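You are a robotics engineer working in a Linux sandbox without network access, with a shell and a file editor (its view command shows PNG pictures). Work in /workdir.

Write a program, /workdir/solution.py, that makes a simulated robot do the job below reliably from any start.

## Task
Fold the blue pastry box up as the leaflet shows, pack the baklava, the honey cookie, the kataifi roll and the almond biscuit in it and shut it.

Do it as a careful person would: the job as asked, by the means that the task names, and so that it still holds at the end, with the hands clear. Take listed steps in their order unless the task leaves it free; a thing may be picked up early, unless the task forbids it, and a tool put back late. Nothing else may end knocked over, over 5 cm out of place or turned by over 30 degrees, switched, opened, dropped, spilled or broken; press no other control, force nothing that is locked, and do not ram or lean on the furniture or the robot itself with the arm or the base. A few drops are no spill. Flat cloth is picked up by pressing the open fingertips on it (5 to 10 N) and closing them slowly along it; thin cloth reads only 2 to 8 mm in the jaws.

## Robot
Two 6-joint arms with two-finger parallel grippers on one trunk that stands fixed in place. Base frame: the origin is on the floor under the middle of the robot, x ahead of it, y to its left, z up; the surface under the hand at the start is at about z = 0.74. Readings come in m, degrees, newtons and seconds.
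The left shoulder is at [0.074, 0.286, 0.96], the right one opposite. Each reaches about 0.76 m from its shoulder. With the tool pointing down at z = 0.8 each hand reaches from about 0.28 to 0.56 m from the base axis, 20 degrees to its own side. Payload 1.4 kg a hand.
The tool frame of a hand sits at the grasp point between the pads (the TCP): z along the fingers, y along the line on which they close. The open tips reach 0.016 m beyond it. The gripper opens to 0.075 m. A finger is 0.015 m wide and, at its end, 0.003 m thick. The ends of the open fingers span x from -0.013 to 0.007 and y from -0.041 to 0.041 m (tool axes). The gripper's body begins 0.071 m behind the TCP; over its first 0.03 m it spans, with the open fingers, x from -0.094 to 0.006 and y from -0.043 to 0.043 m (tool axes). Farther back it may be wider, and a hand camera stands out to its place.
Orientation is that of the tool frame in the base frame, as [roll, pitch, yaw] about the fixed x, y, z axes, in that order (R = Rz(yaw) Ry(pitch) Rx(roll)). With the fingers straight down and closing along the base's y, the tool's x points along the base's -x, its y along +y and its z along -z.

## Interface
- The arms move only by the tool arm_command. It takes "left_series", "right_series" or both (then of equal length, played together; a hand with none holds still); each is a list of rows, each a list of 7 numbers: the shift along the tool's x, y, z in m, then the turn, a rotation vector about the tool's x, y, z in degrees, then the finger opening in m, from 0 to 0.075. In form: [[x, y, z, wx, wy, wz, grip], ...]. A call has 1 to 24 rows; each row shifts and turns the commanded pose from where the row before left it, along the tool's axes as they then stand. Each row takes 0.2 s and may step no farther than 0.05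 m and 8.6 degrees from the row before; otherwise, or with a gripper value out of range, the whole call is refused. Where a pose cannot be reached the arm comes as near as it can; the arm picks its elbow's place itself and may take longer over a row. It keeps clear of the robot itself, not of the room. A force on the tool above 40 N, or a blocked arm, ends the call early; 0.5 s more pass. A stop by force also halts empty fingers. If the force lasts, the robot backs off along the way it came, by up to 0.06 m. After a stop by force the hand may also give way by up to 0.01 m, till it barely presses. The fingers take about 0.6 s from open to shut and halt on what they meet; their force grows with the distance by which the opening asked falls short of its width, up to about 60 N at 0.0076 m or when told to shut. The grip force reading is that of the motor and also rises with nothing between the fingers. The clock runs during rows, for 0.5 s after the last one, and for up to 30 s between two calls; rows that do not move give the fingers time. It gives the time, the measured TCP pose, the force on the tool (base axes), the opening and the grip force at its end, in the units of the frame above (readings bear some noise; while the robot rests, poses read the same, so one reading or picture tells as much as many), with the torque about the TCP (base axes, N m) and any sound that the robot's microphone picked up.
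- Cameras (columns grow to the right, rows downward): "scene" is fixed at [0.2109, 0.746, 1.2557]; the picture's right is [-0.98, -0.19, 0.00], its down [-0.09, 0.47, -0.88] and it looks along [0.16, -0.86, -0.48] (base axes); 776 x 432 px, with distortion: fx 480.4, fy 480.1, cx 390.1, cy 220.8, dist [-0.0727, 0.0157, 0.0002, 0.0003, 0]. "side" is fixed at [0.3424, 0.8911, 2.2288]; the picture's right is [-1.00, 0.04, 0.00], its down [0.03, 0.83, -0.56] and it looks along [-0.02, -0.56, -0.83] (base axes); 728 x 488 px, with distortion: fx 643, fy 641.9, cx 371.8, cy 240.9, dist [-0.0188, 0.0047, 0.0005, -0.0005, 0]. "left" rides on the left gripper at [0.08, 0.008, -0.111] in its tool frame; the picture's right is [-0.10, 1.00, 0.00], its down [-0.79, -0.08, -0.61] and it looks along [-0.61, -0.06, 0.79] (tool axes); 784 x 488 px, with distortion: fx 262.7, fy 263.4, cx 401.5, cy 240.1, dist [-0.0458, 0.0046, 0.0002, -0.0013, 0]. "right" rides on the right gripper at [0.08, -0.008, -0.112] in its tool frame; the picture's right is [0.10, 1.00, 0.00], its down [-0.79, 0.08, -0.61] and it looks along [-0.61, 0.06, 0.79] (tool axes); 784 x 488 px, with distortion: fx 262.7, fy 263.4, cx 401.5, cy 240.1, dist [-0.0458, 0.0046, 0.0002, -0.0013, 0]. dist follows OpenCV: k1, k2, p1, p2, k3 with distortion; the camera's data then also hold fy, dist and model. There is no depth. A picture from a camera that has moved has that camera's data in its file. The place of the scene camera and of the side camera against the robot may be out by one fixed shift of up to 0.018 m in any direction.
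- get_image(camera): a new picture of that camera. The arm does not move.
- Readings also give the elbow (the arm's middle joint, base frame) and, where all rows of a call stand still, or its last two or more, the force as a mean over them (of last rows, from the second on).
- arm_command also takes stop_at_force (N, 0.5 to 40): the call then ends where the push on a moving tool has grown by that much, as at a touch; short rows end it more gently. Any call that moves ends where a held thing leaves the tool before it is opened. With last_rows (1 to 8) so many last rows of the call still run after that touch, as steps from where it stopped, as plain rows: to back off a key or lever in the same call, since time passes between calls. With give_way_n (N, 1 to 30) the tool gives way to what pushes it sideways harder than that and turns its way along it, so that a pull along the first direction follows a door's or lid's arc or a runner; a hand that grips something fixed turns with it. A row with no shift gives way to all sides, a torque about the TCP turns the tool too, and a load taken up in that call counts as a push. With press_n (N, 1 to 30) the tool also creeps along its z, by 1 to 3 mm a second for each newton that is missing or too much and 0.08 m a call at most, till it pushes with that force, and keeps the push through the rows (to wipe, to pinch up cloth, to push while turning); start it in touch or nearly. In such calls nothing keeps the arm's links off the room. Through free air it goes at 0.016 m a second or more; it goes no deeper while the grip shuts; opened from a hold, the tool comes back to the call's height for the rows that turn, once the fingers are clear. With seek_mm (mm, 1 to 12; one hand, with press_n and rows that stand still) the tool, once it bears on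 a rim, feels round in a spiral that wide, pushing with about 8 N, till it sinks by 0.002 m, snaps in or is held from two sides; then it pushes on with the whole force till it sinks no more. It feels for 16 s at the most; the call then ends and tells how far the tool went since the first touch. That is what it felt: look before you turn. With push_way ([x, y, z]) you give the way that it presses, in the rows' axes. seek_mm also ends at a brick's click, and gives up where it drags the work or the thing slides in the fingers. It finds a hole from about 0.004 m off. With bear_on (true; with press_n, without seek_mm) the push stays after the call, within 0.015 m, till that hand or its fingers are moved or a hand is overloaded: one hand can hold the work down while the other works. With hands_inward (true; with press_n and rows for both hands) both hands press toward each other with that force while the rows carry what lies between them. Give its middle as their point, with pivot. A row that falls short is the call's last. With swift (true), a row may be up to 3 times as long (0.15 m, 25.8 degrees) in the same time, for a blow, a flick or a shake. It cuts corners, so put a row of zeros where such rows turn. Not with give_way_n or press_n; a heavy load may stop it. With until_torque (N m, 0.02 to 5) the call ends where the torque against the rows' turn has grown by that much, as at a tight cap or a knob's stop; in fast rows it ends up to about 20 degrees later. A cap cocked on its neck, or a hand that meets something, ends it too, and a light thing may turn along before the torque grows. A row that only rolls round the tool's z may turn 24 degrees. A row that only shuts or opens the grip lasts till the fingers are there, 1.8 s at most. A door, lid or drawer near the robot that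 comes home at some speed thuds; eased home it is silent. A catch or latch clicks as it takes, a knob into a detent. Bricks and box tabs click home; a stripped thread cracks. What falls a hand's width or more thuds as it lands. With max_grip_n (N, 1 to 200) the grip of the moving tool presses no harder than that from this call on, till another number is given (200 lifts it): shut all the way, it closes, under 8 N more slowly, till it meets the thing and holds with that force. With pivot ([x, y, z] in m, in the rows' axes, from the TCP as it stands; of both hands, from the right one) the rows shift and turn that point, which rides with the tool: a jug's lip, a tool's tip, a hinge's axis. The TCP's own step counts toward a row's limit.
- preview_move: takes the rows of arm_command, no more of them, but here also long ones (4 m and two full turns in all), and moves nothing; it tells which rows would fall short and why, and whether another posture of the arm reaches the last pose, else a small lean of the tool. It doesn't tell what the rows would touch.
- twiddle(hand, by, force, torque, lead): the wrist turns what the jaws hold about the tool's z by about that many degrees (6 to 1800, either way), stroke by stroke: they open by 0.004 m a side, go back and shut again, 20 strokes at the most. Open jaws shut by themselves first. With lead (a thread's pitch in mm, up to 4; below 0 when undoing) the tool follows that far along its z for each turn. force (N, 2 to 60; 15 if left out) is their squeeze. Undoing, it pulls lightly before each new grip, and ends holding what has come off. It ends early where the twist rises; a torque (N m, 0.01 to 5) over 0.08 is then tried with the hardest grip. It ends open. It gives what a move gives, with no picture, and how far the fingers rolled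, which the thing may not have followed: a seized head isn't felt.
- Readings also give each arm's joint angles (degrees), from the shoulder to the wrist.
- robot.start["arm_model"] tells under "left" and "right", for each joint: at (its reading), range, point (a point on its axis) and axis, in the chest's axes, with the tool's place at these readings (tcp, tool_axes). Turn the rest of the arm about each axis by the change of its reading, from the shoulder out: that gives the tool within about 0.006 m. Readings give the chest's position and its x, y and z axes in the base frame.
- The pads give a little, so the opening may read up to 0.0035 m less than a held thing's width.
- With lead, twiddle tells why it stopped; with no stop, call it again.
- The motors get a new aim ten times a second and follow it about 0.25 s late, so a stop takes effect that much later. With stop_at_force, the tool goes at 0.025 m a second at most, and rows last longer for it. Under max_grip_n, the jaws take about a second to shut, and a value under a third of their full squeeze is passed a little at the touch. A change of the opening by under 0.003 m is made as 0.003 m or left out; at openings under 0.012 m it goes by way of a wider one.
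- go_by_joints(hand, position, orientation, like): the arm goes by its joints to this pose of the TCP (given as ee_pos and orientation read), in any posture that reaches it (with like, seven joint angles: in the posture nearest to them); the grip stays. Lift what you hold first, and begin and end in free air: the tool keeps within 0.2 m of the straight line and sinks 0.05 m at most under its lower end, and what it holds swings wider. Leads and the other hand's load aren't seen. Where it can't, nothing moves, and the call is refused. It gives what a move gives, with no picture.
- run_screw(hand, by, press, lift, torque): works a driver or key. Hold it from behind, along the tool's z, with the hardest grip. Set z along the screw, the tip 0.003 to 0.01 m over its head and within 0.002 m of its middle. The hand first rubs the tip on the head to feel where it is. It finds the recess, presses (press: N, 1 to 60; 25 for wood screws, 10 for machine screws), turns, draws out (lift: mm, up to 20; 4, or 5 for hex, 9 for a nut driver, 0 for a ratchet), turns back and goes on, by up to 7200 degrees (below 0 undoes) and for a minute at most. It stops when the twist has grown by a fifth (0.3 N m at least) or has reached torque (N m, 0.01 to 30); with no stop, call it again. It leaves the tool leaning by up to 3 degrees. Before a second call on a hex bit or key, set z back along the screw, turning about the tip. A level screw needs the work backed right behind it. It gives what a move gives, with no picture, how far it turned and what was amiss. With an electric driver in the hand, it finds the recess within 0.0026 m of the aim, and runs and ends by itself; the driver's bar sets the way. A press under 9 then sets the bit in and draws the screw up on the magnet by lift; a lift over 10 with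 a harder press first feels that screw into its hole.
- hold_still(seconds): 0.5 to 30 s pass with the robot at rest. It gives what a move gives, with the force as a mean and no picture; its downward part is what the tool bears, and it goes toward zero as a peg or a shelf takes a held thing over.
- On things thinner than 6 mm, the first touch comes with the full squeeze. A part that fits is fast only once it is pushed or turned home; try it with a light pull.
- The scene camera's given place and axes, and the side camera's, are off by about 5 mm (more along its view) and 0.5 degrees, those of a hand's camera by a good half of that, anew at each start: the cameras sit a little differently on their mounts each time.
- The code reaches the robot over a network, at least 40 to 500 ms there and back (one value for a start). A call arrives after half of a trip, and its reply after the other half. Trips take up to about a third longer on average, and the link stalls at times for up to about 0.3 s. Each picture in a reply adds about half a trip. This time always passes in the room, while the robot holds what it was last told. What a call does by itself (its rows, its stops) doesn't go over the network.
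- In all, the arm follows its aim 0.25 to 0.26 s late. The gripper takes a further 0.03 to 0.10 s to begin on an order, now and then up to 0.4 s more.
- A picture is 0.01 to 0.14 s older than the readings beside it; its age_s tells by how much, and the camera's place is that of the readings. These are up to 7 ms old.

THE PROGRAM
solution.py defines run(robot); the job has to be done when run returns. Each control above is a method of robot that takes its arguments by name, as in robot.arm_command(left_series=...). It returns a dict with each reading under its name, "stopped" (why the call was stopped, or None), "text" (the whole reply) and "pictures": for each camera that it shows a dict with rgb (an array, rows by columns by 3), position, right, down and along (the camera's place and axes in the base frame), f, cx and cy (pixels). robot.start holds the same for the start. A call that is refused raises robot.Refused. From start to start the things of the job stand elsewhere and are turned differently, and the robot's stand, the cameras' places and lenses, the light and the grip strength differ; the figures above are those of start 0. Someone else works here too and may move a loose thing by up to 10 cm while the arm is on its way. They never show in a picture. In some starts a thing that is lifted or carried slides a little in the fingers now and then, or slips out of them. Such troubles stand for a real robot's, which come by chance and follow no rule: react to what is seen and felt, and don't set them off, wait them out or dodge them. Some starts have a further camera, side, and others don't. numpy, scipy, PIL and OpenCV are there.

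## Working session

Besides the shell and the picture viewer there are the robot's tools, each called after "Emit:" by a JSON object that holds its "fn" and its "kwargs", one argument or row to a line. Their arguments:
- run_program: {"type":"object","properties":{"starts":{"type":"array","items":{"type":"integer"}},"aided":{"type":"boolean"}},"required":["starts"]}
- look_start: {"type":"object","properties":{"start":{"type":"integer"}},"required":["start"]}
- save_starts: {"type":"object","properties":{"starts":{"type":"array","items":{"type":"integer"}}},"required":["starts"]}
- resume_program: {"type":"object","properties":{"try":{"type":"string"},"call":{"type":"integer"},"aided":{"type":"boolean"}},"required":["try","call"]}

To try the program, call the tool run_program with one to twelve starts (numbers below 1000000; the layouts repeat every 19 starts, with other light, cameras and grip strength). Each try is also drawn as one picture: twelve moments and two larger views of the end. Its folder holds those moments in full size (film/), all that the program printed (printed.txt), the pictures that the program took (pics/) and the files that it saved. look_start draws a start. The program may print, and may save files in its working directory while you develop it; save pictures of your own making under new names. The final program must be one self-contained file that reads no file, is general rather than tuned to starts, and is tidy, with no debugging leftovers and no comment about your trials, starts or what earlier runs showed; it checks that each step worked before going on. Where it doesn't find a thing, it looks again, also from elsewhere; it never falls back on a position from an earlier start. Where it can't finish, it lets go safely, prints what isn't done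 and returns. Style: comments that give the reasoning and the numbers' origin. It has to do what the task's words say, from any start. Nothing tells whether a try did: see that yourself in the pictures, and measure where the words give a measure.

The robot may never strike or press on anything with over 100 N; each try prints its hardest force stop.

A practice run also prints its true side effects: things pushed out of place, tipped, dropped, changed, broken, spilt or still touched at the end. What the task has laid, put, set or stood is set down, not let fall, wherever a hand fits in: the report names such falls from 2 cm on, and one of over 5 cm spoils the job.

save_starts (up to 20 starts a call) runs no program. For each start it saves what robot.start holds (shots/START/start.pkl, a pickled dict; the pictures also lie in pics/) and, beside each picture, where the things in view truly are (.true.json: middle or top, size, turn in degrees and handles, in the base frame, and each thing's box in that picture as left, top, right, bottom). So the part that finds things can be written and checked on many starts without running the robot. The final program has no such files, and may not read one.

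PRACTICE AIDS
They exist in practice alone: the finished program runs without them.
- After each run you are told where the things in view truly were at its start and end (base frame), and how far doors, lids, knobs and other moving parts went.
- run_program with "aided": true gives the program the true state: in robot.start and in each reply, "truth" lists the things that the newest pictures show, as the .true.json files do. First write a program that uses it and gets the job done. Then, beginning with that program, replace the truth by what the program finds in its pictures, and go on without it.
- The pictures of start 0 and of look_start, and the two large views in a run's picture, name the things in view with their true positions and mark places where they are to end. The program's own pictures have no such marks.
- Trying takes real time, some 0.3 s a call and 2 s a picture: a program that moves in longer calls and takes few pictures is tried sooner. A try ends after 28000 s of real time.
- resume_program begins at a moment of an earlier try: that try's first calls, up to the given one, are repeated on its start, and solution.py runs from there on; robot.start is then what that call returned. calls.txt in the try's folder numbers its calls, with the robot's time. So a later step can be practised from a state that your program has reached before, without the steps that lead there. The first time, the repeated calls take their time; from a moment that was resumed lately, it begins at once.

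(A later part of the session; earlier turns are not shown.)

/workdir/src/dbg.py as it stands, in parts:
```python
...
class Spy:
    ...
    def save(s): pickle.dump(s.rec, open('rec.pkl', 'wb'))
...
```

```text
truly, at the end (base frame, m): blue pastry box middle [0.411, -0.008, 0.741], turned -89.0 degrees; baklava middle [0.424, 0.014, 0.756], turned 180.0 degrees; blue pastry box inside top [0.415, -0.008, 0.742], turned -89.0 degrees; honey cookie middle [0.399, 0.057, 0.756], turned -180.0 degrees; kataifi roll middle [0.428, -0.03, 0.756], turned 1.0 degrees; almond biscuit middle [0.396, -0.071, 0.756], turned 0.0 degrees; blue pastry box left wall top middle [0.41, 0.091, 0.791], turned to 88.2 degrees (shut 90.0, open 0.0); blue pastry box right wall top middle [0.413, -0.106, 0.791], turned to 88.4 degrees (shut 90.0, open 0.0); blue pastry box right front ear middle [0.382, -0.107, 0.765], turned to 89.5 degrees (shut 90.0, open 0.0); blue pastry box left front ear middle [0.379, 0.09, 0.765], turned to 90.0 degrees (shut 90.0, open 0.0); blue pastry box left outer wall middle [0.41, 0.093, 0.766], turned to 89.5 degrees (shut 90.0, open 0.0); blue pastry box right outer wall middle [0.413, -0.109, 0.766], turned to 89.5 degrees (shut 90.0, open 0.0); blue pastry box left lid wing middle [0.409, 0.082, 0.771], turned to 99.2 degrees (shut 90.0, open 0.0); blue pastry box right lid wing middle [0.411, -0.097, 0.771], turned to 99.2 degrees (shut 90.0, open 0.0); blue pastry box left inner wall middle [0.41, 0.088, 0.767], turned to 91.0 degrees (shut 90.0, open 0.0); blue pastry box right inner wall middle [0.413, -0.104, 0.767], turned to 90.7 degrees (shut 90.0, open 0.0)
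truly, parts that move: blue pastry box right front ear turns from 90 (shut) to 0 (open) degrees: -0 at the start, -33.9 to 172 on the way, 89.5 at the end; blue pastry box front wall turns from 90 (shut) to 0 (open) degrees: 0 at the start, 0 to 151.4 on the way, 89.1 at the end; blue pastry box right outer wall turns from 90 (shut) to 0 (open) degrees: 0 at the start, 0 to 90.5 on the way, 89.5 at the end; blue pastry box right wall top turns from 90 (shut) to 0 (open) degrees: 0 at the start, -0.3 to 102.6 on the way, 88.4 at the end; blue pastry box right inner wall turns from 90 (shut) to 0 (open) degrees: 0 at the start, 0 to 107 on the way, 90.7 at the end; blue pastry box right back ear turns from 90 (shut) to 0 (open) degrees: 0 at the start, 0 to 172 on the way, 89.5 at the end; blue pastry box left outer wall turns from 90 (shut) to 0 (open) degrees: 0 at the start, 0 to 90.5 on the way, 89.5 at the end; blue pastry box left wall top turns from 90 (shut) to 0 (open) degrees: 0 at the start, -0.2 to 102.9 on the way, 88.2 at the end
Done: raise the back wall
Done: raise the front wall
Done: fold in the right ears
Done: fold in the left ears
Done: lock the right end
Not yet done: lock the left end
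Done: lock the left end
Done: fold the left wing
Done: fold the right wing
Done: fold the tuck flap
Done: pack the baklava
Done: pack the honey cookie
Done: pack the kataifi roll
Done: pack the almond biscuit
Done: shut the lid
The box is folded, packed and shut.

start 131: the program ran to its end; ended at 670 s after 417 calls; force stops 0; side effects: none; picture: runs/107_start131/film.png
truly, at the start (base frame, m): blue pastry box middle [0.398, -0.048, 0.741], turned -125.0 degrees; baklava middle [0.639, 0.276, 0.759], turned 122.0 degrees; blue pastry box inside top [0.401, -0.05, 0.742], turned -125.0 degrees; honey cookie middle [0.571, 0.241, 0.759], turned 115.0 degrees; kataifi roll middle [0.498, -0.395, 0.759], turned -65.0 degrees; almond biscuit middle [0.564, -0.357, 0.759], turned -58.0 degrees; brass thumb nut middle [0.32, 0.485, 0.752], turned -90.0 degrees; brass thumb nut middle [0.32, 0.55, 0.752], turned -90.0 degrees; blue pastry box right wall top middle [0.309, -0.173, 0.741], turned to 0.0 degrees (shut 90.0, open 0.0); blue pastry box right inner wall middle [0.293, -0.195, 0.741], turned to 0.0 degrees (shut 90.0, open 0.0); blue pastry box right outer wall middle [0.325, -0.151, 0.741], turned to 0.0 degrees (shut 90.0, open 0.0); blue pastry box right front ear middle [0.265, -0.102, 0.741], turned to -0.0 degrees (shut 90.0, open 0.0); blue pastry box right back ear middle [0.39, -0.192, 0.741], turned to 0.0 degrees (shut 90.0, open 0.0); hopper lid middle [0.49, 0.455, 0.754], turned 0.0 degrees; blue pastry box front wall middle [0.334, -0.003, 0.741], turned to 0.0 degrees (shut 90.0, open 0.0); blue pastry box right lid wing middle [0.462, -0.23, 0.741], turned to 0.0 degrees (shut 90.0, open 0.0)
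truly, at the end (base frame, m): blue pastry box middle [0.422, 0.004, 0.741], turned -88.0 degrees; baklava middle [0.432, 0.025, 0.756], turned -178.0 degrees; blue pastry box inside top [0.426, 0.004, 0.742], turned -88.0 degrees; honey cookie middle [0.403, 0.066, 0.756], turned -177.0 degrees; kataifi roll middle [0.442, -0.015, 0.756], turned 4.0 degrees; almond biscuit middle [0.411, -0.057, 0.756], turned 2.0 degrees; blue pastry box right wall top middle [0.426, -0.095, 0.791], turned to 88.8 degrees (shut 90.0, open 0.0); blue pastry box left wall top middle [0.418, 0.103, 0.791], turned to 90.3 degrees (shut 90.0, open 0.0); blue pastry box right front ear middle [0.395, -0.096, 0.765], turned to 89.5 degrees (shut 90.0, open 0.0); blue pastry box left front ear middle [0.387, 0.101, 0.765], turned to 89.5 degrees (shut 90.0, open 0.0); blue pastry box right outer wall middle [0.426, -0.097, 0.766], turned to 89.5 degrees (shut 90.0, open 0.0); blue pastry box left outer wall middle [0.417, 0.105, 0.766], turned to 89.5 degrees (shut 90.0, open 0.0); blue pastry box right lid wing middle [0.424, -0.086, 0.771], turned to 98.3 degrees (shut 90.0, open 0.0); blue pastry box left lid wing middle [0.417, 0.094, 0.771], turned to 97.4 degrees (shut 90.0, open 0.0); blue pastry box right inner wall middle [0.426, -0.092, 0.767], turned to 90.5 degrees (shut 90.0, open 0.0); blue pastry box left inner wall middle [0.418, 0.1, 0.766], turned to 89.8 degrees (shut 90.0, open 0.0)
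truly, parts that move: blue pastry box right wall top turns from 90 (shut) to 0 (open) degrees: 0 at the start, -0.2 to 102.7 on the way, 88.8 at the end; blue pastry box right inner wall turns from 90 (shut) to 0 (open) degrees: 0 at the start, 0 to 108.3 on the way, 90.5 at the end; blue pastry box right outer wall turns from 90 (shut) to 0 (open) degrees: 0 at the start, 0 to 90.5 on the way, 89.5 at the end; blue pastry box right front ear turns from 90 (shut) to 0 (open) degrees: -0 at the start, -30.9 to 172 on the way, 89.5 at the end; blue pastry box right back ear turns from 90 (shut) to 0 (open) degrees: 0 at the start, 0 to 172 on the way, 89.5 at the end; blue pastry box front wall turns from 90 (shut) to 0 (open) degrees: 0 at the start, 0 to 150.8 on the way, 89 at the end; blue pastry box right lid wing turns from 90 (shut) to 0 (open) degrees: 0 at the start, -1.2 to 172 on the way, 98.3 at the end; blue pastry box left front ear turns from 90 (shut) to 0 (open) degrees: -0 at the start, -30.9 to 172 on the way, 89.5 at the end
Done: raise the back wall
Done: raise the front wall
Done: fold in the right ears
Done: fold in the left ears
Done: lock the right end
Done: lock the left end
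Done: fold the left wing
Done: fold the right wing
Done: fold the tuck flap
Done: pack the baklava
Done: pack the honey cookie
Done: pack the kataifi roll
Done: pack the almond biscuit
Done: shut the lid
The box is folded, packed and shut.

start 142: the program ran to its end; ended at 758 s after 448 calls; force stops 0; side effects: none; picture: runs/107_start142/film.png
truly, at the start (base frame, m): blue pastry box middle [0.332, 0.025, 0.741], turned -109.0 degrees; baklava middle [0.379, 0.373, 0.759], turned -178.0 degrees; blue pastry box inside top [0.336, 0.023, 0.742], turned -109.0 degrees; honey cookie middle [0.376, 0.297, 0.759], turned 175.0 degrees; kataifi roll middle [0.429, -0.354, 0.759], turned 114.0 degrees; almond biscuit middle [0.363, -0.39, 0.759], turned 121.0 degrees; blue pastry box left wall top middle [0.381, 0.17, 0.741], turned to 0.0 degrees (shut 90.0, open 0.0); blue pastry box left inner wall middle [0.39, 0.195, 0.741], turned to 0.0 degrees (shut 90.0, open 0.0); blue pastry box right back ear middle [0.367, -0.115, 0.741], turned to 0.0 degrees (shut 90.0, open 0.0); blue pastry box left outer wall middle [0.372, 0.144, 0.741], turned to 0.0 degrees (shut 90.0, open 0.0); blue pastry box left front ear middle [0.298, 0.164, 0.741], turned to -0.0 degrees (shut 90.0, open 0.0); blue pastry box right inner wall middle [0.275, -0.146, 0.741], turned to 0.0 degrees (shut 90.0, open 0.0); blue pastry box right wall top middle [0.284, -0.121, 0.741], turned to 0.0 degrees (shut 90.0, open 0.0); blue pastry box right outer wall middle [0.292, -0.095, 0.741], turned to 0.0 degrees (shut 90.0, open 0.0); blue pastry box right lid wing middle [0.447, -0.131, 0.741], turned to 0.0 degrees (shut 90.0, open 0.0); blue pastry box left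 back ear middle [0.444, 0.115, 0.741], turned to 0.0 degrees (shut 90.0, open 0.0)
truly, at the end (base frame, m): blue pastry box middle [0.398, 0.0, 0.741], turned -91.0 degrees; baklava middle [0.419, 0.023, 0.756], turned 178.0 degrees; blue pastry box inside top [0.402, 0.0, 0.742], turned -91.0 degrees; honey cookie middle [0.386, 0.065, 0.756], turned 180.0 degrees; kataifi roll middle [0.413, -0.02, 0.756], turned 179.0 degrees; almond biscuit middle [0.378, -0.062, 0.756], turned 179.0 degrees; blue pastry box left wall top middle [0.4, 0.099, 0.791], turned to 89.0 degrees (shut 90.0, open 0.0); blue pastry box right wall top middle [0.396, -0.098, 0.791], turned to 89.4 degrees (shut 90.0, open 0.0); blue pastry box left front ear middle [0.369, 0.1, 0.765], turned to 89.5 degrees (shut 90.0, open 0.0); blue pastry box left outer wall middle [0.4, 0.101, 0.766], turned to 89.5 degrees (shut 90.0, open 0.0); blue pastry box right front ear middle [0.365, -0.098, 0.765], turned to 89.5 degrees (shut 90.0, open 0.0); blue pastry box right outer wall middle [0.396, -0.101, 0.766], turned to 89.5 degrees (shut 90.0, open 0.0); blue pastry box left lid wing middle [0.398, 0.091, 0.771], turned to 97.1 degrees (shut 90.0, open 0.0); blue pastry box left inner wall middle [0.4, 0.096, 0.767], turned to 90.3 degrees (shut 90.0, open 0.0); blue pastry box right lid wing middle [0.395, -0.089, 0.771], turned to 98.8 degrees (shut 90.0, open 0.0); blue pastry box right inner wall middle [0.396, -0.095, 0.767], turned to 89.8 degrees (shut 90.0, open 0.0)
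truly, parts that move: blue pastry box left wall top turns from 90 (shut) to 0 (open) degrees: 0 at the start, 0 to 102.6 on the way, 89 at the end; blue pastry box left inner wall turns from 90 (shut) to 0 (open) degrees: 0 at the start, -0.1 to 106.7 on the way, 90.3 at the end; blue pastry box right back ear turns from 90 (shut) to 0 (open) degrees: 0 at the start, 0 to 172 on the way, 89.5 at the end; blue pastry box left outer wall turns from 90 (shut) to 0 (open) degrees: 0 at the start, -0.1 to 90.6 on the way, 89.5 at the end; blue pastry box left front ear turns from 90 (shut) to 0 (open) degrees: -0 at the start, -27.7 to 172 on the way, 89.5 at the end; blue pastry box right inner wall turns from 90 (shut) to 0 (open) degrees: 0 at the start, 0 to 107.1 on the way, 89.8 at the end; blue pastry box right wall top turns from 90 (shut) to 0 (open) degrees: 0 at the start, -0.2 to 102.6 on the way, 89.4 at the end; blue pastry box right outer wall turns from 90 (shut) to 0 (open) degrees: 0 at the start, -0.1 to 90.5 on the way, 89.5 at the end
Done: raise the back wall
Done: raise the front wall
Done: fold in the right ears
Done: fold in the left ears
Done: lock the right end
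Done: lock the left end
Done: fold the left wing
Done: fold the right wing
Done: fold the tuck flap
Done: pack the baklava
Done: pack the honey cookie
Done: pack the kataifi roll
Done: pack the almond biscuit
Done: shut the lid
The box is folded, packed and shut.
```

```bash
cd /workdir && python3 - <<'E'
from PIL import Image, ImageDraw
import glob
ims=[]
for s in [114,116,117,118,119,122,127,130,131,142]:
    f=sorted(glob.glob(f'runs/107_start{s}/film/11_*.png'))[0]
    im=Image.open(f).convert('RGB')
    ImageDraw.Draw(im).text((5,5),str(s),fill=(255,255,0))
    ims.append(im)
M=Image.new('RGB',(1920,1600))
for k,i in enumerate(ims): M.paste(i,((k%3)*640,(k//3)*400))
M.save('/tmp/m107.png')
E
ls runs/107_start119/pics | tail -70 | tr '\n' ' '; echo; tail -70 runs/107_start119/calls.txt | tr '\n' ';'; echo; cat src/p7_pack.py
```

```text
383_left.json 383_left.png 385_left.json 385_left.png 387_left.json 387_left.png 390_left.json 390_left.png 400_left.json 400_left.png 406_right.json 406_right.png 407_left.json 407_left.png 409_right.json 409_right.png 410_left.json 410_left.png 413_right.json 413_right.png 422_right.json 422_right.png 428_right.json 428_right.png 429_left.json 429_left.png 431_right.json 431_right.png 432_left.json 432_left.png 435_right.json 435_right.png 447_right.json 447_right.png 448_left.json 448_left.png 450_right.json 450_right.png 451_left.json 451_left.png 455_right.json 455_right.png 457_right.json 457_right.png 459_right.json 459_right.png 462_right.json 462_right.png 471_right.json 471_right.png 476_right.json 476_right.png 477_left.json 477_left.png 479_right.json 479_right.png 480_left.json 480_left.png 483_right.json 483_right.png 484_left.json 484_left.png 497_right.json 497_right.png 498_left.json 498_left.png 500_right.json 500_right.png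 501_left.json 501_left.png 
383 658.9 s arm_command;384 659.1 s get_image;385 659.5 s get_image;386 661.5 s arm_command;387 664.4 s arm_command;388 664.7 s get_image;389 666.4 s arm_command;390 669.4 s arm_command;391 670.7 s hold_still;392 672.0 s arm_command;393 675.3 s arm_command;394 676.8 s arm_command;395 679.0 s arm_command;396 680.1 s arm_command;397 681.2 s arm_command;398 682.4 s arm_command;399 685.1 s arm_command;400 685.3 s get_image;401 685.7 s get_image;402 688.1 s arm_command;403 688.3 s get_image;404 688.7 s get_image;405 690.3 s arm_command;406 691.9 s arm_command;407 692.1 s get_image;408 694.2 s arm_command;409 694.4 s get_image;410 696.7 s arm_command;411 696.9 s get_image;412 700.7 s arm_command;413 703.0 s arm_command;414 703.2 s get_image;415 705.0 s arm_command;416 707.0 s arm_command;417 708.4 s hold_still;418 709.7 s arm_command;419 711.4 s arm_command;420 714.2 s arm_command;421 716.1 s arm_command;422 717.6 s arm_command;423 717.9 s get_image;424 719.3 s arm_command;425 720.4 s arm_command;426 721.5 s arm_command;427 723.9 s arm_command;428 724.1 s get_image;429 724.4 s get_image;430 726.9 s arm_command;431 727.1 s get_image;432 727.4 s get_image;433 732.5 s arm_command;434 732.7 s get_image;435 733.0 s get_image;436 735.6 s arm_command;437 737.6 s arm_command;438 741.5 s arm_command;439 744.1 s arm_command;440 745.9 s arm_command;441 747.2 s arm_command;442 750.0 s arm_command;443 753.7 s hold_still;444 755.5 s arm_command;445 756.7 s arm_command;446 758.2 s arm_command;447 761.1 s arm_command;448 761.3 s get_image;449 761.6 s get_image;450 764.3 s arm_command;451 764.5 s get_image;452 764.9 s get_image;


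# ------------------------------------------------------- packing and shutting

PASTRIES = ['baklava', 'honey cookie', 'kataifi roll', 'almond biscuit']
DISH = np.array([0.19, 0.125])          # along and across the line through its two pastries
DISH_LEVEL = 0.005                      # a dish's well, above the table
GRIP_LEVEL = 0.018                      # the pads above a pastry's foot: the tips then clear the dish
SOFT_GRIP = 4                           # food dents from 7 N on

# Each hand's places (u, v) in the box. The row is staggered, so that a finger never
# has to go into the 7 mm between two pastries. The further two are the other hand's.
SLOTS = [(0.022, 0.02), (0.061, -0.014), (-0.022, 0.02), (-0.061, -0.014)]

# Balls that cover a hand behind its fingers: their middles in tool axes, and radii.
HULL = np.array([(0.09, 0, -0.12, 0.028), (0.04, 0, -0.125, 0.02), (-0.044, 0, -0.12, 0.035), (-0.044, 0, -0.19, 0.04)]
                + [(x, y, -0.07, 0.02) for x in (-0.08, -0.005) for y in (-0.035, 0.035)])


class Packer(Folder):
    """Finds the pastries, sets them in the box and shuts it."""

    def __init__(self, robot):
        super().__init__(robot)
        self.pastries, self.fixtures = {}, None

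    def list_pastries(self):
        """Takes the plainest pale one and three brown ones on the dishes, and tells these by colour."""
        views, level = self.overview, self.carton.place[2] + DISH_LEVEL
        for out in (0.34, 0.42, None):
            seen = [pastry for side in (1, -1) for pastry in find_pastries(
                [view for view in views if view.arm.side == side], np.array([0.44, -0.39 * side, level]), 0.26)]
            seen = sorted(seen, key=lambda pastry: -pastry.contrast - 0.2 * any(       # two share a dish
                0.02 < pastry.distance(other) < 0.1 and other.contrast > 0.42 for other in seen))
            found = ([pastry for pastry in seen if not pastry.pale and pastry.contrast > 0.42][:3]
                     + [pastry for pastry in seen if pastry.pale and pastry.contrast > 0.28][:1])
            if len(found) == 4:
                break
            if not out:
                raise Trouble('there are not four pastries in sight')
            views = self.views([(0.33, out, 0.2, (0, 0, 0)), (0.43, out, 0.19, (55, 10, 0)),
                                (0.47, out, 0.19, (-25, 15, 0))])
        rims = GRID[(self.table.room < 0) & (self.table.room > -1.5 * CELL) & (GRID[..., 0] > 0.2)]
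        self.fixtures = rims[cdist(rims, [pastry.place[:2] for pastry in found]).min(1) > 0.11]    # not the dishes
        for index, mark in ((3, 'pale'), (1, 'redness'), (0, 'brightness'), (2, 'contrast')):
            self.pastries[PASTRIES[index]] = found.pop(np.argmax([getattr(pastry, mark) for pastry in found]))

    def hazard(self, ways):
        """Zero if these waypoints keep clear of joint limits, the robot's trunk and
        shoulder, the carton, and things that may be tall; else the more, the worse."""
        path, margin = trace(ways[0].arm, ways)
        balls = np.vstack([way.tcp() + HULL[:, :3] @ way.turn.T for way, _ in path])
        (x, y, z), radii = balls.T, np.tile(HULL[:, 3], len(path))
        room = np.minimum(np.hypot(x - 0.074, abs(y) - 0.286) - 0.06,
                          cdist(balls, self.carton.place + self.carton.edges() @ self.carton.axes.T).min(1)) - radii
        room = np.r_[room, [0.004 + trunk_room(guard_balls(*way.arm.chain(q)[:2])) for way, q in path]]
        beside = cdist(balls[:, :2], self.fixtures).min(1, initial=1) + 0.25 * (z - self.carton.place[2]) - radii
        return (0.2 * max(2 - margin, 0) + 300 * max(0.008 - room.min(), 0)
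                + np.clip(20 * (0.015 - beside.min()), 0, 0.6))

    def in_carton(self, pastry):
        return (pastry.place - self.carton.place) @ self.carton.axes

    def look_round(self, hand, middle, reach):
        """The pastries around a point on the table, as one camera sees them from three sides."""
        x, out, views = middle[0], np.clip(-hand.side * middle[1], 0.1, 0.44), []
        self.move(hand.raised(0.15))
        for yaw in (-30, 15, 65):
            poses = [hand.over_table(max(x - short, 0.3), out, 0.17, (yaw, pitch, 0))
                     for short, pitch in ((0, 0), (0.04, 8), (0.08, 20), (0.14, 25), (0.2, 25), (-0.06, -12))]
            self.move(poses[np.argmin([self.hazard([pose]) + 0.1 * i for i, pose in enumerate(poses)])])
            views.append(View(self.rig, hand.arm))
        return [seen for seen in find_pastries(views, middle, reach, anywhere=True) if seen.contrast > 0.35]

    def seek(self, hand, pastry):
        """Looks for a pastry up to 13 cm around its last place, and then on this hand's whole side.
        One in the box may be a packed one, so it comes last. Tells whether it has moved."""
        def merit(seen):
            boxed = (abs(self.in_carton(seen)[:2]) < (0.1, 0.05)).all()
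            return seen.contrast - 0.2 * (seen.pale != pastry.pale) - 0.4 * boxed

        others = [other for other in self.pastries.values() if other is not pastry]
        for middle, reach in ((pastry.place, 0.13), (np.array([0.45, -0.26 * hand.side, pastry.place[2]]), 0.22)):
            found = [seen for seen in self.look_round(hand, middle, reach) if min(map(seen.distance, others)) > 0.02]
            if found:
                best = max(found, key=merit)
                moved, pastry.place, pastry.yaw = pastry.distance(best) > 0.007, best.place, best.yaw
                return moved
        raise Trouble('a pastry is not to be seen')

    def make_room(self, pastry):
        """If a pastry lies too near an end wall for a finger, the box is drawn away from it."""
        u, v, _ = self.in_carton(pastry)
        if 0.1 < abs(u) < 0.15 and abs(v) < 0.09:
            away = -0.01 * np.sign(u) * self.carton.axes[:, 0] * [1, 1, 0]
            self.slide([self.carton.pose() + i * away for i in range(1, int(100 * (0.175 - abs(u))) + 1)])
            self.inspect('lid')

    def plan_grip(self, hand, pastry):
        """The waypoints beside the box, above the pastry and on its long sides, and the
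        hand's pitch. The jaws turn a pastry that lies up to 25 degrees askew in them."""
        height = 0.063 if abs(self.in_carton(pastry)[0]) > 0.17 else 0.09       # over its neighbour, or over a wall
        near = [(other.place - pastry.place + along * rot(Z, other.yaw) @ U) @ rot(Z, pastry.yaw)
                for other in self.pastries.values() if other is not pastry for along in (-0.012, 0, 0.012)]
        # The neighbour is 16 mm thick about those points, and a finger needs 8 mm.
        gap = np.clip(2 * (min([abs(y) for x, y, _ in near if abs(x) < 0.03] + [1]) - 0.024), 0.044, 0.056)
        plans = []
        for yaw, twist, pitch in itertools.product((0, 180), (0, -25, 25), (28, 20, 36, 10, 0)):
            turn = tool(pastry.yaw + yaw + twist, pitch)
            grip = Way(hand.arm, pastry.place + GRIP_LEVEL * Z, turn, gap, spot=PAD, rows=2)
            ways = [hand.way((0.17, -0.015, height), lean(0, max(pitch, 22)), gap, spot=PAD),
                    grip.but(point=np.r_[grip.point[:2], self.carton.place[2] + height], rows=1), grip]
            plans.append((self.hazard(ways[1:]) + 0.025 * (abs(twist) + abs(pitch - 28)), ways, pitch))
        return min(plans, key=lambda plan: plan[0])[1:]

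    def reach_for(self, hand, pastry):
        """Brings the open hand above the pastry and sees that it is still there. That last
        look is along the pastry, so it can only better the aim sideways."""
        for attempt in range(4):
            settled = pastry.doubted and not self.seek(hand, pastry) and attempt > 0
            pastry.doubted = True
            self.make_room(pastry)
            self.move(hand.way((0.19, -0.015, 0.13), lean(0, 25), 0.056, spot=PAD))
            (beside, above, grip), pitch = self.plan_grip(hand, pastry)
            self.move(above.but(point=above.point + 0.02 * Z), above)
            views, across = [View(self.rig, hand.arm)], grip.turn[:, 1]
            shifts = [across @ (seen.place - pastry.place) for anywhere in (False, True)
                      for seen in find_pastries(views, pastry.place, 0.025, anywhere)[:1]
                      if seen.distance(pastry) < 0.011]
            if settled or shifts:
                grip.point = grip.point + 0.7 * sum(shifts[:1]) * across
                return beside, above, grip, pitch
        raise Trouble('the pastry does not stay where it is seen')

    def pack(self, name):
        """Carries a pastry low over the table, should it slip, and sets it down in the box."""
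        pastry, carton, taken = self.pastries[name], self.carton, []
        for other in self.pastries.values():
            if other.slot:              # it has gone along with the box
                other.place[:2], other.yaw = (carton.place + carton.axes @ [*other.slot, 0])[:2], carton.yaw
                taken.append(other.slot)
        hand = self.hands[1 if pastry.place[1] < carton.place[1] else -1]
        arm, (u, v) = hand.arm, next((u, v) for u, v in SLOTS if (hand.side * u, v) not in taken)
        beside, above, grip, pitch = self.reach_for(hand, pastry)
        self.move(grip.but(point=grip.point + 0.012 * Z, rows=1), grip, max_grip_n=SOFT_GRIP)
        self.move(grip.but(gap=0, rows=1), grip.but(gap=0))
        for _ in range(5):              # so softly, the jaws may take seconds to shut
            width = arm.width
            self.wait(0.6)
            if arm.width > width - 0.001 and width < 0.043:
                break

        def holding():                  # a pastry in its case is 32 mm wide, and soft
            return 0.02 < arm.width < 0.043

        def over(z, share=1, rows=1):   # the hand leans away from the lid, and a little from the end wall
            return hand.way((u, share * v, z), face(0, -4 * (u > 0.04), max(pitch, 22)), spot=PAD, rows=rows)

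        # It is let go 3 mm above the floor, so as never to be pressed on it.
        down = 2 * HALF_CARD + GRIP_LEVEL + 0.003 + 0.024 * cos_sin(max(22 - pitch, 0))[1]
        inward = [hand.way((0.15, -0.015, 0.092), lean(0, max(pitch, 22)), spot=PAD),
                  over(0.092, 0), over(0.06, 0.3), over(0.05), over(down, rows=4)]
        above, beside, self.rig.carrying = above.but(gap=0), beside.but(gap=0), True
        try:
            for leg in ([], [above.but(rows=3)], [beside], inward):
                if leg:
                    self.move(*leg)
                if not holding():
                    raise Trouble('the %s is not in the fingers' % name)
        except Trouble:
            self.move(hand.here(gap=0), hand.here(gap=0, rows=3))
            if holding():               # it goes back to where it was
                rise = max(above.point[2] - arm.way.point[2], 0)
                self.move(hand.here(rise * Z, gap=0), above, grip.but(gap=0, rows=3))
            raise
        finally:
            pastry.place[:2], self.rig.carrying = arm.way.point[:2], False
            gap = np.clip(arm.width + 0.007, 0.036, 0.075)
            self.move(hand.here(gap=gap), hand.here(gap=gap, rows=2), hand.here(0.03 * Z, gap=gap, rows=3))
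        self.move(hand.here((0, -0.02 - v, 0.04)), hand.way((u, -0.02, 0.15), lean(0, 10), 0.075))
        pastry.yaw = carton.yaw
        if any(seen.distance(pastry) < 0.016 for seen in find_pastries([View(self.rig, arm)], pastry.place, 0.025)):
            pastry.slot = hand.side * u, v

    def shut_lid(self):
        """The right hand's rear finger swings the lid forward. Its front finger then bends
        the tuck flap in and steers it behind the front wall, and the rear one presses the
        lid home. The left hand holds the box by the top of its end wall."""
        right, left, half = self.right, self.left, 44

        def on_lid(lid, out, roll, push, gap=0.075, off=HALF_CARD, rise=0, rows=1):
            top = Panel('lid', 90, lid)
            return right.way(top.at(-0.01, out, -off) + rise * Z, face(90, roll, 30), gap, -1, push * top.inward,
                             rows=rows)

        def on_tuck(lid, tuck, roll, share, play, out=0.032):
            """With the force that balances the moments of both creases."""
            top, flap = Panel('lid', 90, lid), Panel('tuck', 90, lid, tuck)
            point = flap.at(-0.01, out, -0.001)
            force = np.linalg.solve([np.cross(U, point - panel.origin)[1:] for panel in (top, flap)],
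                                    [0.07, share * np.interp(tuck, [55, 65, 108], [0, 0.022, 0.072])])
            gap = ((point - flap.origin) @ top.inward + play) / cos_sin(lid + roll)[0]
            return right.way(point, face(90, roll, 30), gap, 1, (0, *force))

        def on_end(rise, push=0, rows=1):       # the outer fingertip hooks over the wall's edge
            return left.way((0.0965, 0, 0.052 + rise), face(0, 35, 30), 0.005, 1, -push * Z, rows=rows)

        start = self.angles['lid']
        self.move(left.way((0.15, -0.04, 0.11), lean(45, 35), 0.02), left.way((0.12, 0, 0.09), face(0, 35, 30), 0.02),
                  on_end(0.014), right.way((0.12, 0, 0.22), lean(70, 30), 0.075))
        self.glance()
        self.move(on_end(0.006), on_end(0, rows=2), on_end(0, 3, 2), on_end(0, 9, 3))
        if self.rig.script is None and np.linalg.norm(left.arm.miss()) > 0.015:
            raise Trouble('the finger slid off the end wall')
        if start < 58:                  # beyond that, the tuck flap is in already
            self.move(on_lid(start, 0.095, -5, 0, off=0.022, rise=0.07), on_lid(start, 0.095, -5, 0, off=0.022))
            self.move(*[on_lid(lid, 0.09, np.interp(lid, [0, half], [-5, 18]), 0.9) for lid in steps(start, half, 9)],
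                      on_lid(half, 0.09, 18, 0.9, 0.043, rows=4), on_lid(half, 0.09, 18, 0.9, 0.043), max_grip_n=10)
            self.move(*[on_tuck(half, tuck, np.interp(tuck, [61, 115], [4, -20]), 1, 0.003)
                        for tuck in steps(55, 115, 9)])
            self.move(*[on_tuck(lid, 115, np.interp(lid, [half, 66], [-20, -32]), 0.2, 0.001)
                        for lid in steps(half, 62, 6)])
            self.move(on_tuck(66, 115, -32, 0.2, 0.001), on_tuck(71, 112, -28, 0.2, 0.001, 0.028))
        else:
            self.move(on_lid(start, 0.078, -8, 0, 0.05, rise=0.04))
        self.move(on_lid(73, 0.078, -8, 1, 0.036, rows=3), on_lid(82, 0.078, 0, 1.5, 0.05, rows=3),
                  on_lid(90, 0.078, 0, 2, 0.05, rows=2), on_lid(90, 0.078, 0, 5, 0.05, rows=2))
        self.wait(3)
        self.angles.update({'lid': 89, 'tuck': 90, 'left wing': 90, 'right wing': 90})

    def hover(self):
        """Where packing takes the hands nearest to the trunk."""
        self.move(*[hand.way((0.061, -0.014, 0.02), lean(0, 36), spot=PAD) for hand in self.hands.values()])

    def jobs(self):
        packing = [Step('pack the ' + name, partial(self.pack, name), ((-10, 10), 0.43, 0), ['lid'],
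                        lambda name=name: name in self.pastries and self.pastries[name].slot, self.hover)
                   for name in PASTRIES]
        return self.folds() + packing + [Step('shut the lid', self.shut_lid, ((-10, 5), 0.42, 0), ['lid', 'tuck'],
                                              lambda: min(self.angles['lid'], self.angles['tuck'] + 5) > 84)]

    def free_blank(self):
        """A dish may stand on the blank's edge and would ride along with it. A fingertip then
        holds that dish on its far side while the blank is drawn out by 5 cm."""
        carton = self.carton
        outline = np.vstack([carton.place + carton.edges() @ carton.axes.T, *carton.corners()])
        for one, other in itertools.combinations(self.pastries.values(), 2):
            middle, along = (one.place + other.place) / 2, (one.place - other.place) / one.distance(other)
            across, away = np.cross(Z, along), (carton.place - middle) * [1, 1, 0]
            if one.distance(other) < 0.1 and (abs((outline - middle) @ np.c_[along, across]) < DISH / 2).all(1).any():
                hand = self.hands[1 if away[1] > 0 else -1]
                hold = hand.over_table(0, 0, 0, (90, 12, 12)).but(
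                    point=middle - 0.03 * np.sign(across @ away) * across, gap=0, force=-6 * Z, rows=2)
                step = 0.01 * away / np.linalg.norm(away)
                self.drag([Carton(carton.place + i * step, carton.yaw) for i in range(6)], hold)
                return self.survey()

    def prepare(self, first):
        """Calibrates from high up, slides the blank to the first step's place, and calibrates
        there. The better calibration then places the pastries anew."""
        self.survey()
        self.list_pastries()
        self.free_blank()
        self.place(first.action, *first.reach)
        self.calibrate(LOW_POSES, self.carton.place[1], (0.006, 1.2))
        self.list_pastries()


def run(robot):
    """Whatever ends the job early, the hands let go and what is left is printed."""
    packer = Packer(robot)
    left = packer.jobs()
    try:
        packer.with_free_hands(packer.prepare, left[0])
        while left:
            packer.attempt(left[0])
            left.pop(0)
        print('The box is folded, packed and shut.')
    except Exception as trouble:
        print('Gave up: %s. Not done: %s.' % (trouble, ', '.join(step.name for step in left)))
        try:
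            packer.let_go()
        except (Trouble, robot.Refused) as trouble:
            print('The hands could not be lifted clear: %s.' % trouble)
```

View /tmp/m107.png

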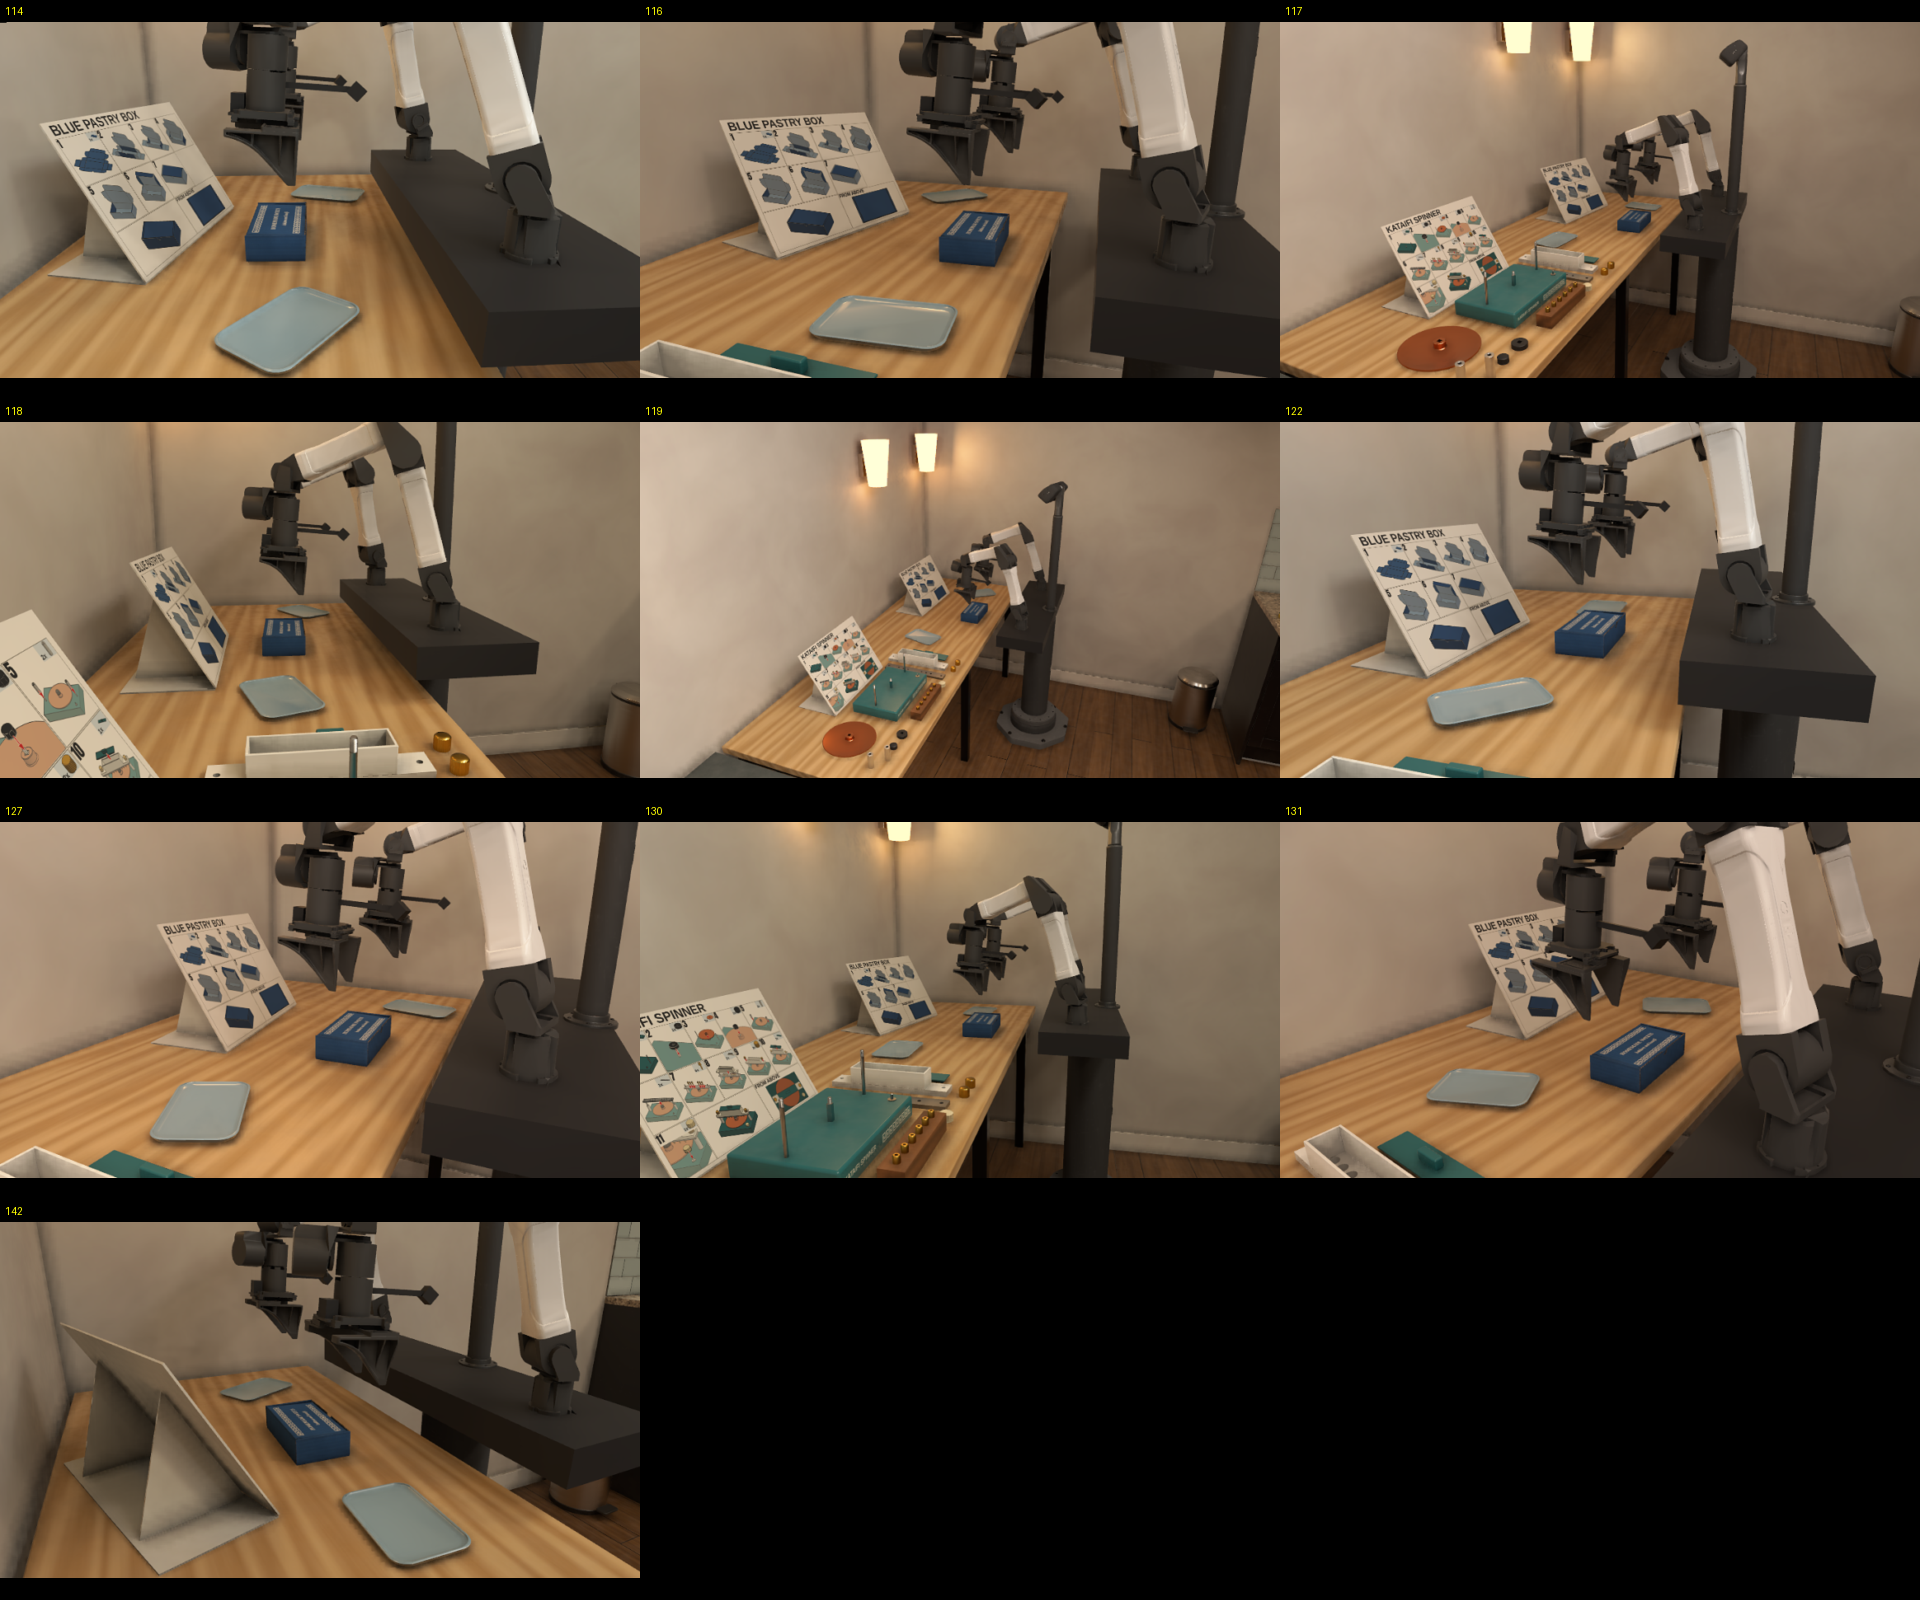

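```bash
cd /workdir && python3 - <<'E'
from PIL import Image, ImageDraw
import glob,os
def tile(files,out,cols,w=640):
    ims=[]
    for f in files:
        im=Image.open(f).convert('RGB'); im=im.resize((w,int(w*im.size[1]/im.size[0])))
        ImageDraw.Draw(im).text((5,5),f.replace('runs/','').replace('/pics',''),fill=(255,255,0)); ims.append(im)
    h=max(i.size[1] for i in ims); rows=(len(ims)+cols-1)//cols
    M=Image.new('RGB',(cols*w,rows*h))
    for k,i in enumerate(ims): M.paste(i,((k%cols)*w,(k//cols)*h))
    M.save(out)
tile([f'runs/107_start119/pics/{n}_right.png' for n in (431,435,447,450,455,457,459,462,471)],'/tmp/a119.png',3)
fs=[]
for r in ('106_start102','106_start105','106_start113','107_start116'):
    p=sorted(glob.glob(f'runs/{r}/pics/*_right.png'))
    fs+=p[-5:-3]
tile(fs,'/tmp/in.png',4,480)
E
ls runs/106_start104/pics/*.png | tail -48 | xargs -n1 basename | tr '\n' ' '; echo; tail -110 runs/106_start104/calls.txt | head -60 | tr '\n' ';'
```

```text
352_right.png 353_left.png 355_right.png 356_left.png 359_right.png 360_left.png 371_right.png 372_left.png 374_right.png 375_left.png 378_left.png 388_left.png 393_right.png 394_left.png 396_right.png 397_left.png 400_left.png 409_left.png 415_right.png 416_left.png 418_right.png 419_left.png 422_right.png 435_right.png 436_left.png 439_right.png 440_left.png 443_right.png 445_right.png 447_right.png 450_right.png 461_right.png 467_right.png 468_left.png 470_right.png 471_left.png 474_right.png 483_right.png 488_right.png 489_left.png 491_right.png 492_left.png 495_right.png 496_left.png 509_right.png 510_left.png 512_right.png 513_left.png 
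356 577.1 s get_image;357 578.7 s arm_command;358 581.5 s arm_command;359 582.7 s hold_still;360 583.9 s arm_command;361 585.1 s arm_command;362 587.8 s arm_command;363 589.8 s arm_command;364 591.2 s arm_command;365 591.2 s get_image;366 592.5 s arm_command;367 593.5 s arm_command;368 594.5 s arm_command;369 596.7 s arm_command;370 596.8 s get_image;371 597.0 s get_image;372 599.2 s arm_command;373 599.4 s get_image;374 599.5 s get_image;375 601.4 s arm_command;376 604.9 s arm_command;377 605.0 s get_image;378 606.6 s arm_command;379 608.5 s arm_command;380 609.6 s hold_still;381 610.9 s hold_still;382 612.1 s arm_command;383 615.6 s arm_command;384 617.0 s arm_command;385 619.0 s arm_command;386 620.0 s arm_command;387 621.0 s arm_command;388 622.0 s arm_command;389 624.5 s arm_command;390 624.6 s get_image;391 624.7 s get_image;392 627.0 s arm_command;393 627.1 s get_image;394 627.2 s get_image;395 628.7 s arm_command;396 630.2 s arm_command;397 630.3 s get_image;398 632.2 s arm_command;399 632.3 s get_image;400 634.4 s arm_command;401 634.6 s get_image;402 637.7 s arm_command;403 639.7 s arm_command;404 639.8 s get_image;405 641.4 s arm_command;406 642.6 s arm_command;407 643.8 s hold_still;408 645.0 s hold_still;409 646.2 s hold_still;410 647.4 s arm_command;411 648.8 s arm_command;412 651.5 s arm_command;413 653.3 s arm_command;414 654.9 s arm_command;415 655.0 s get_image;
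```

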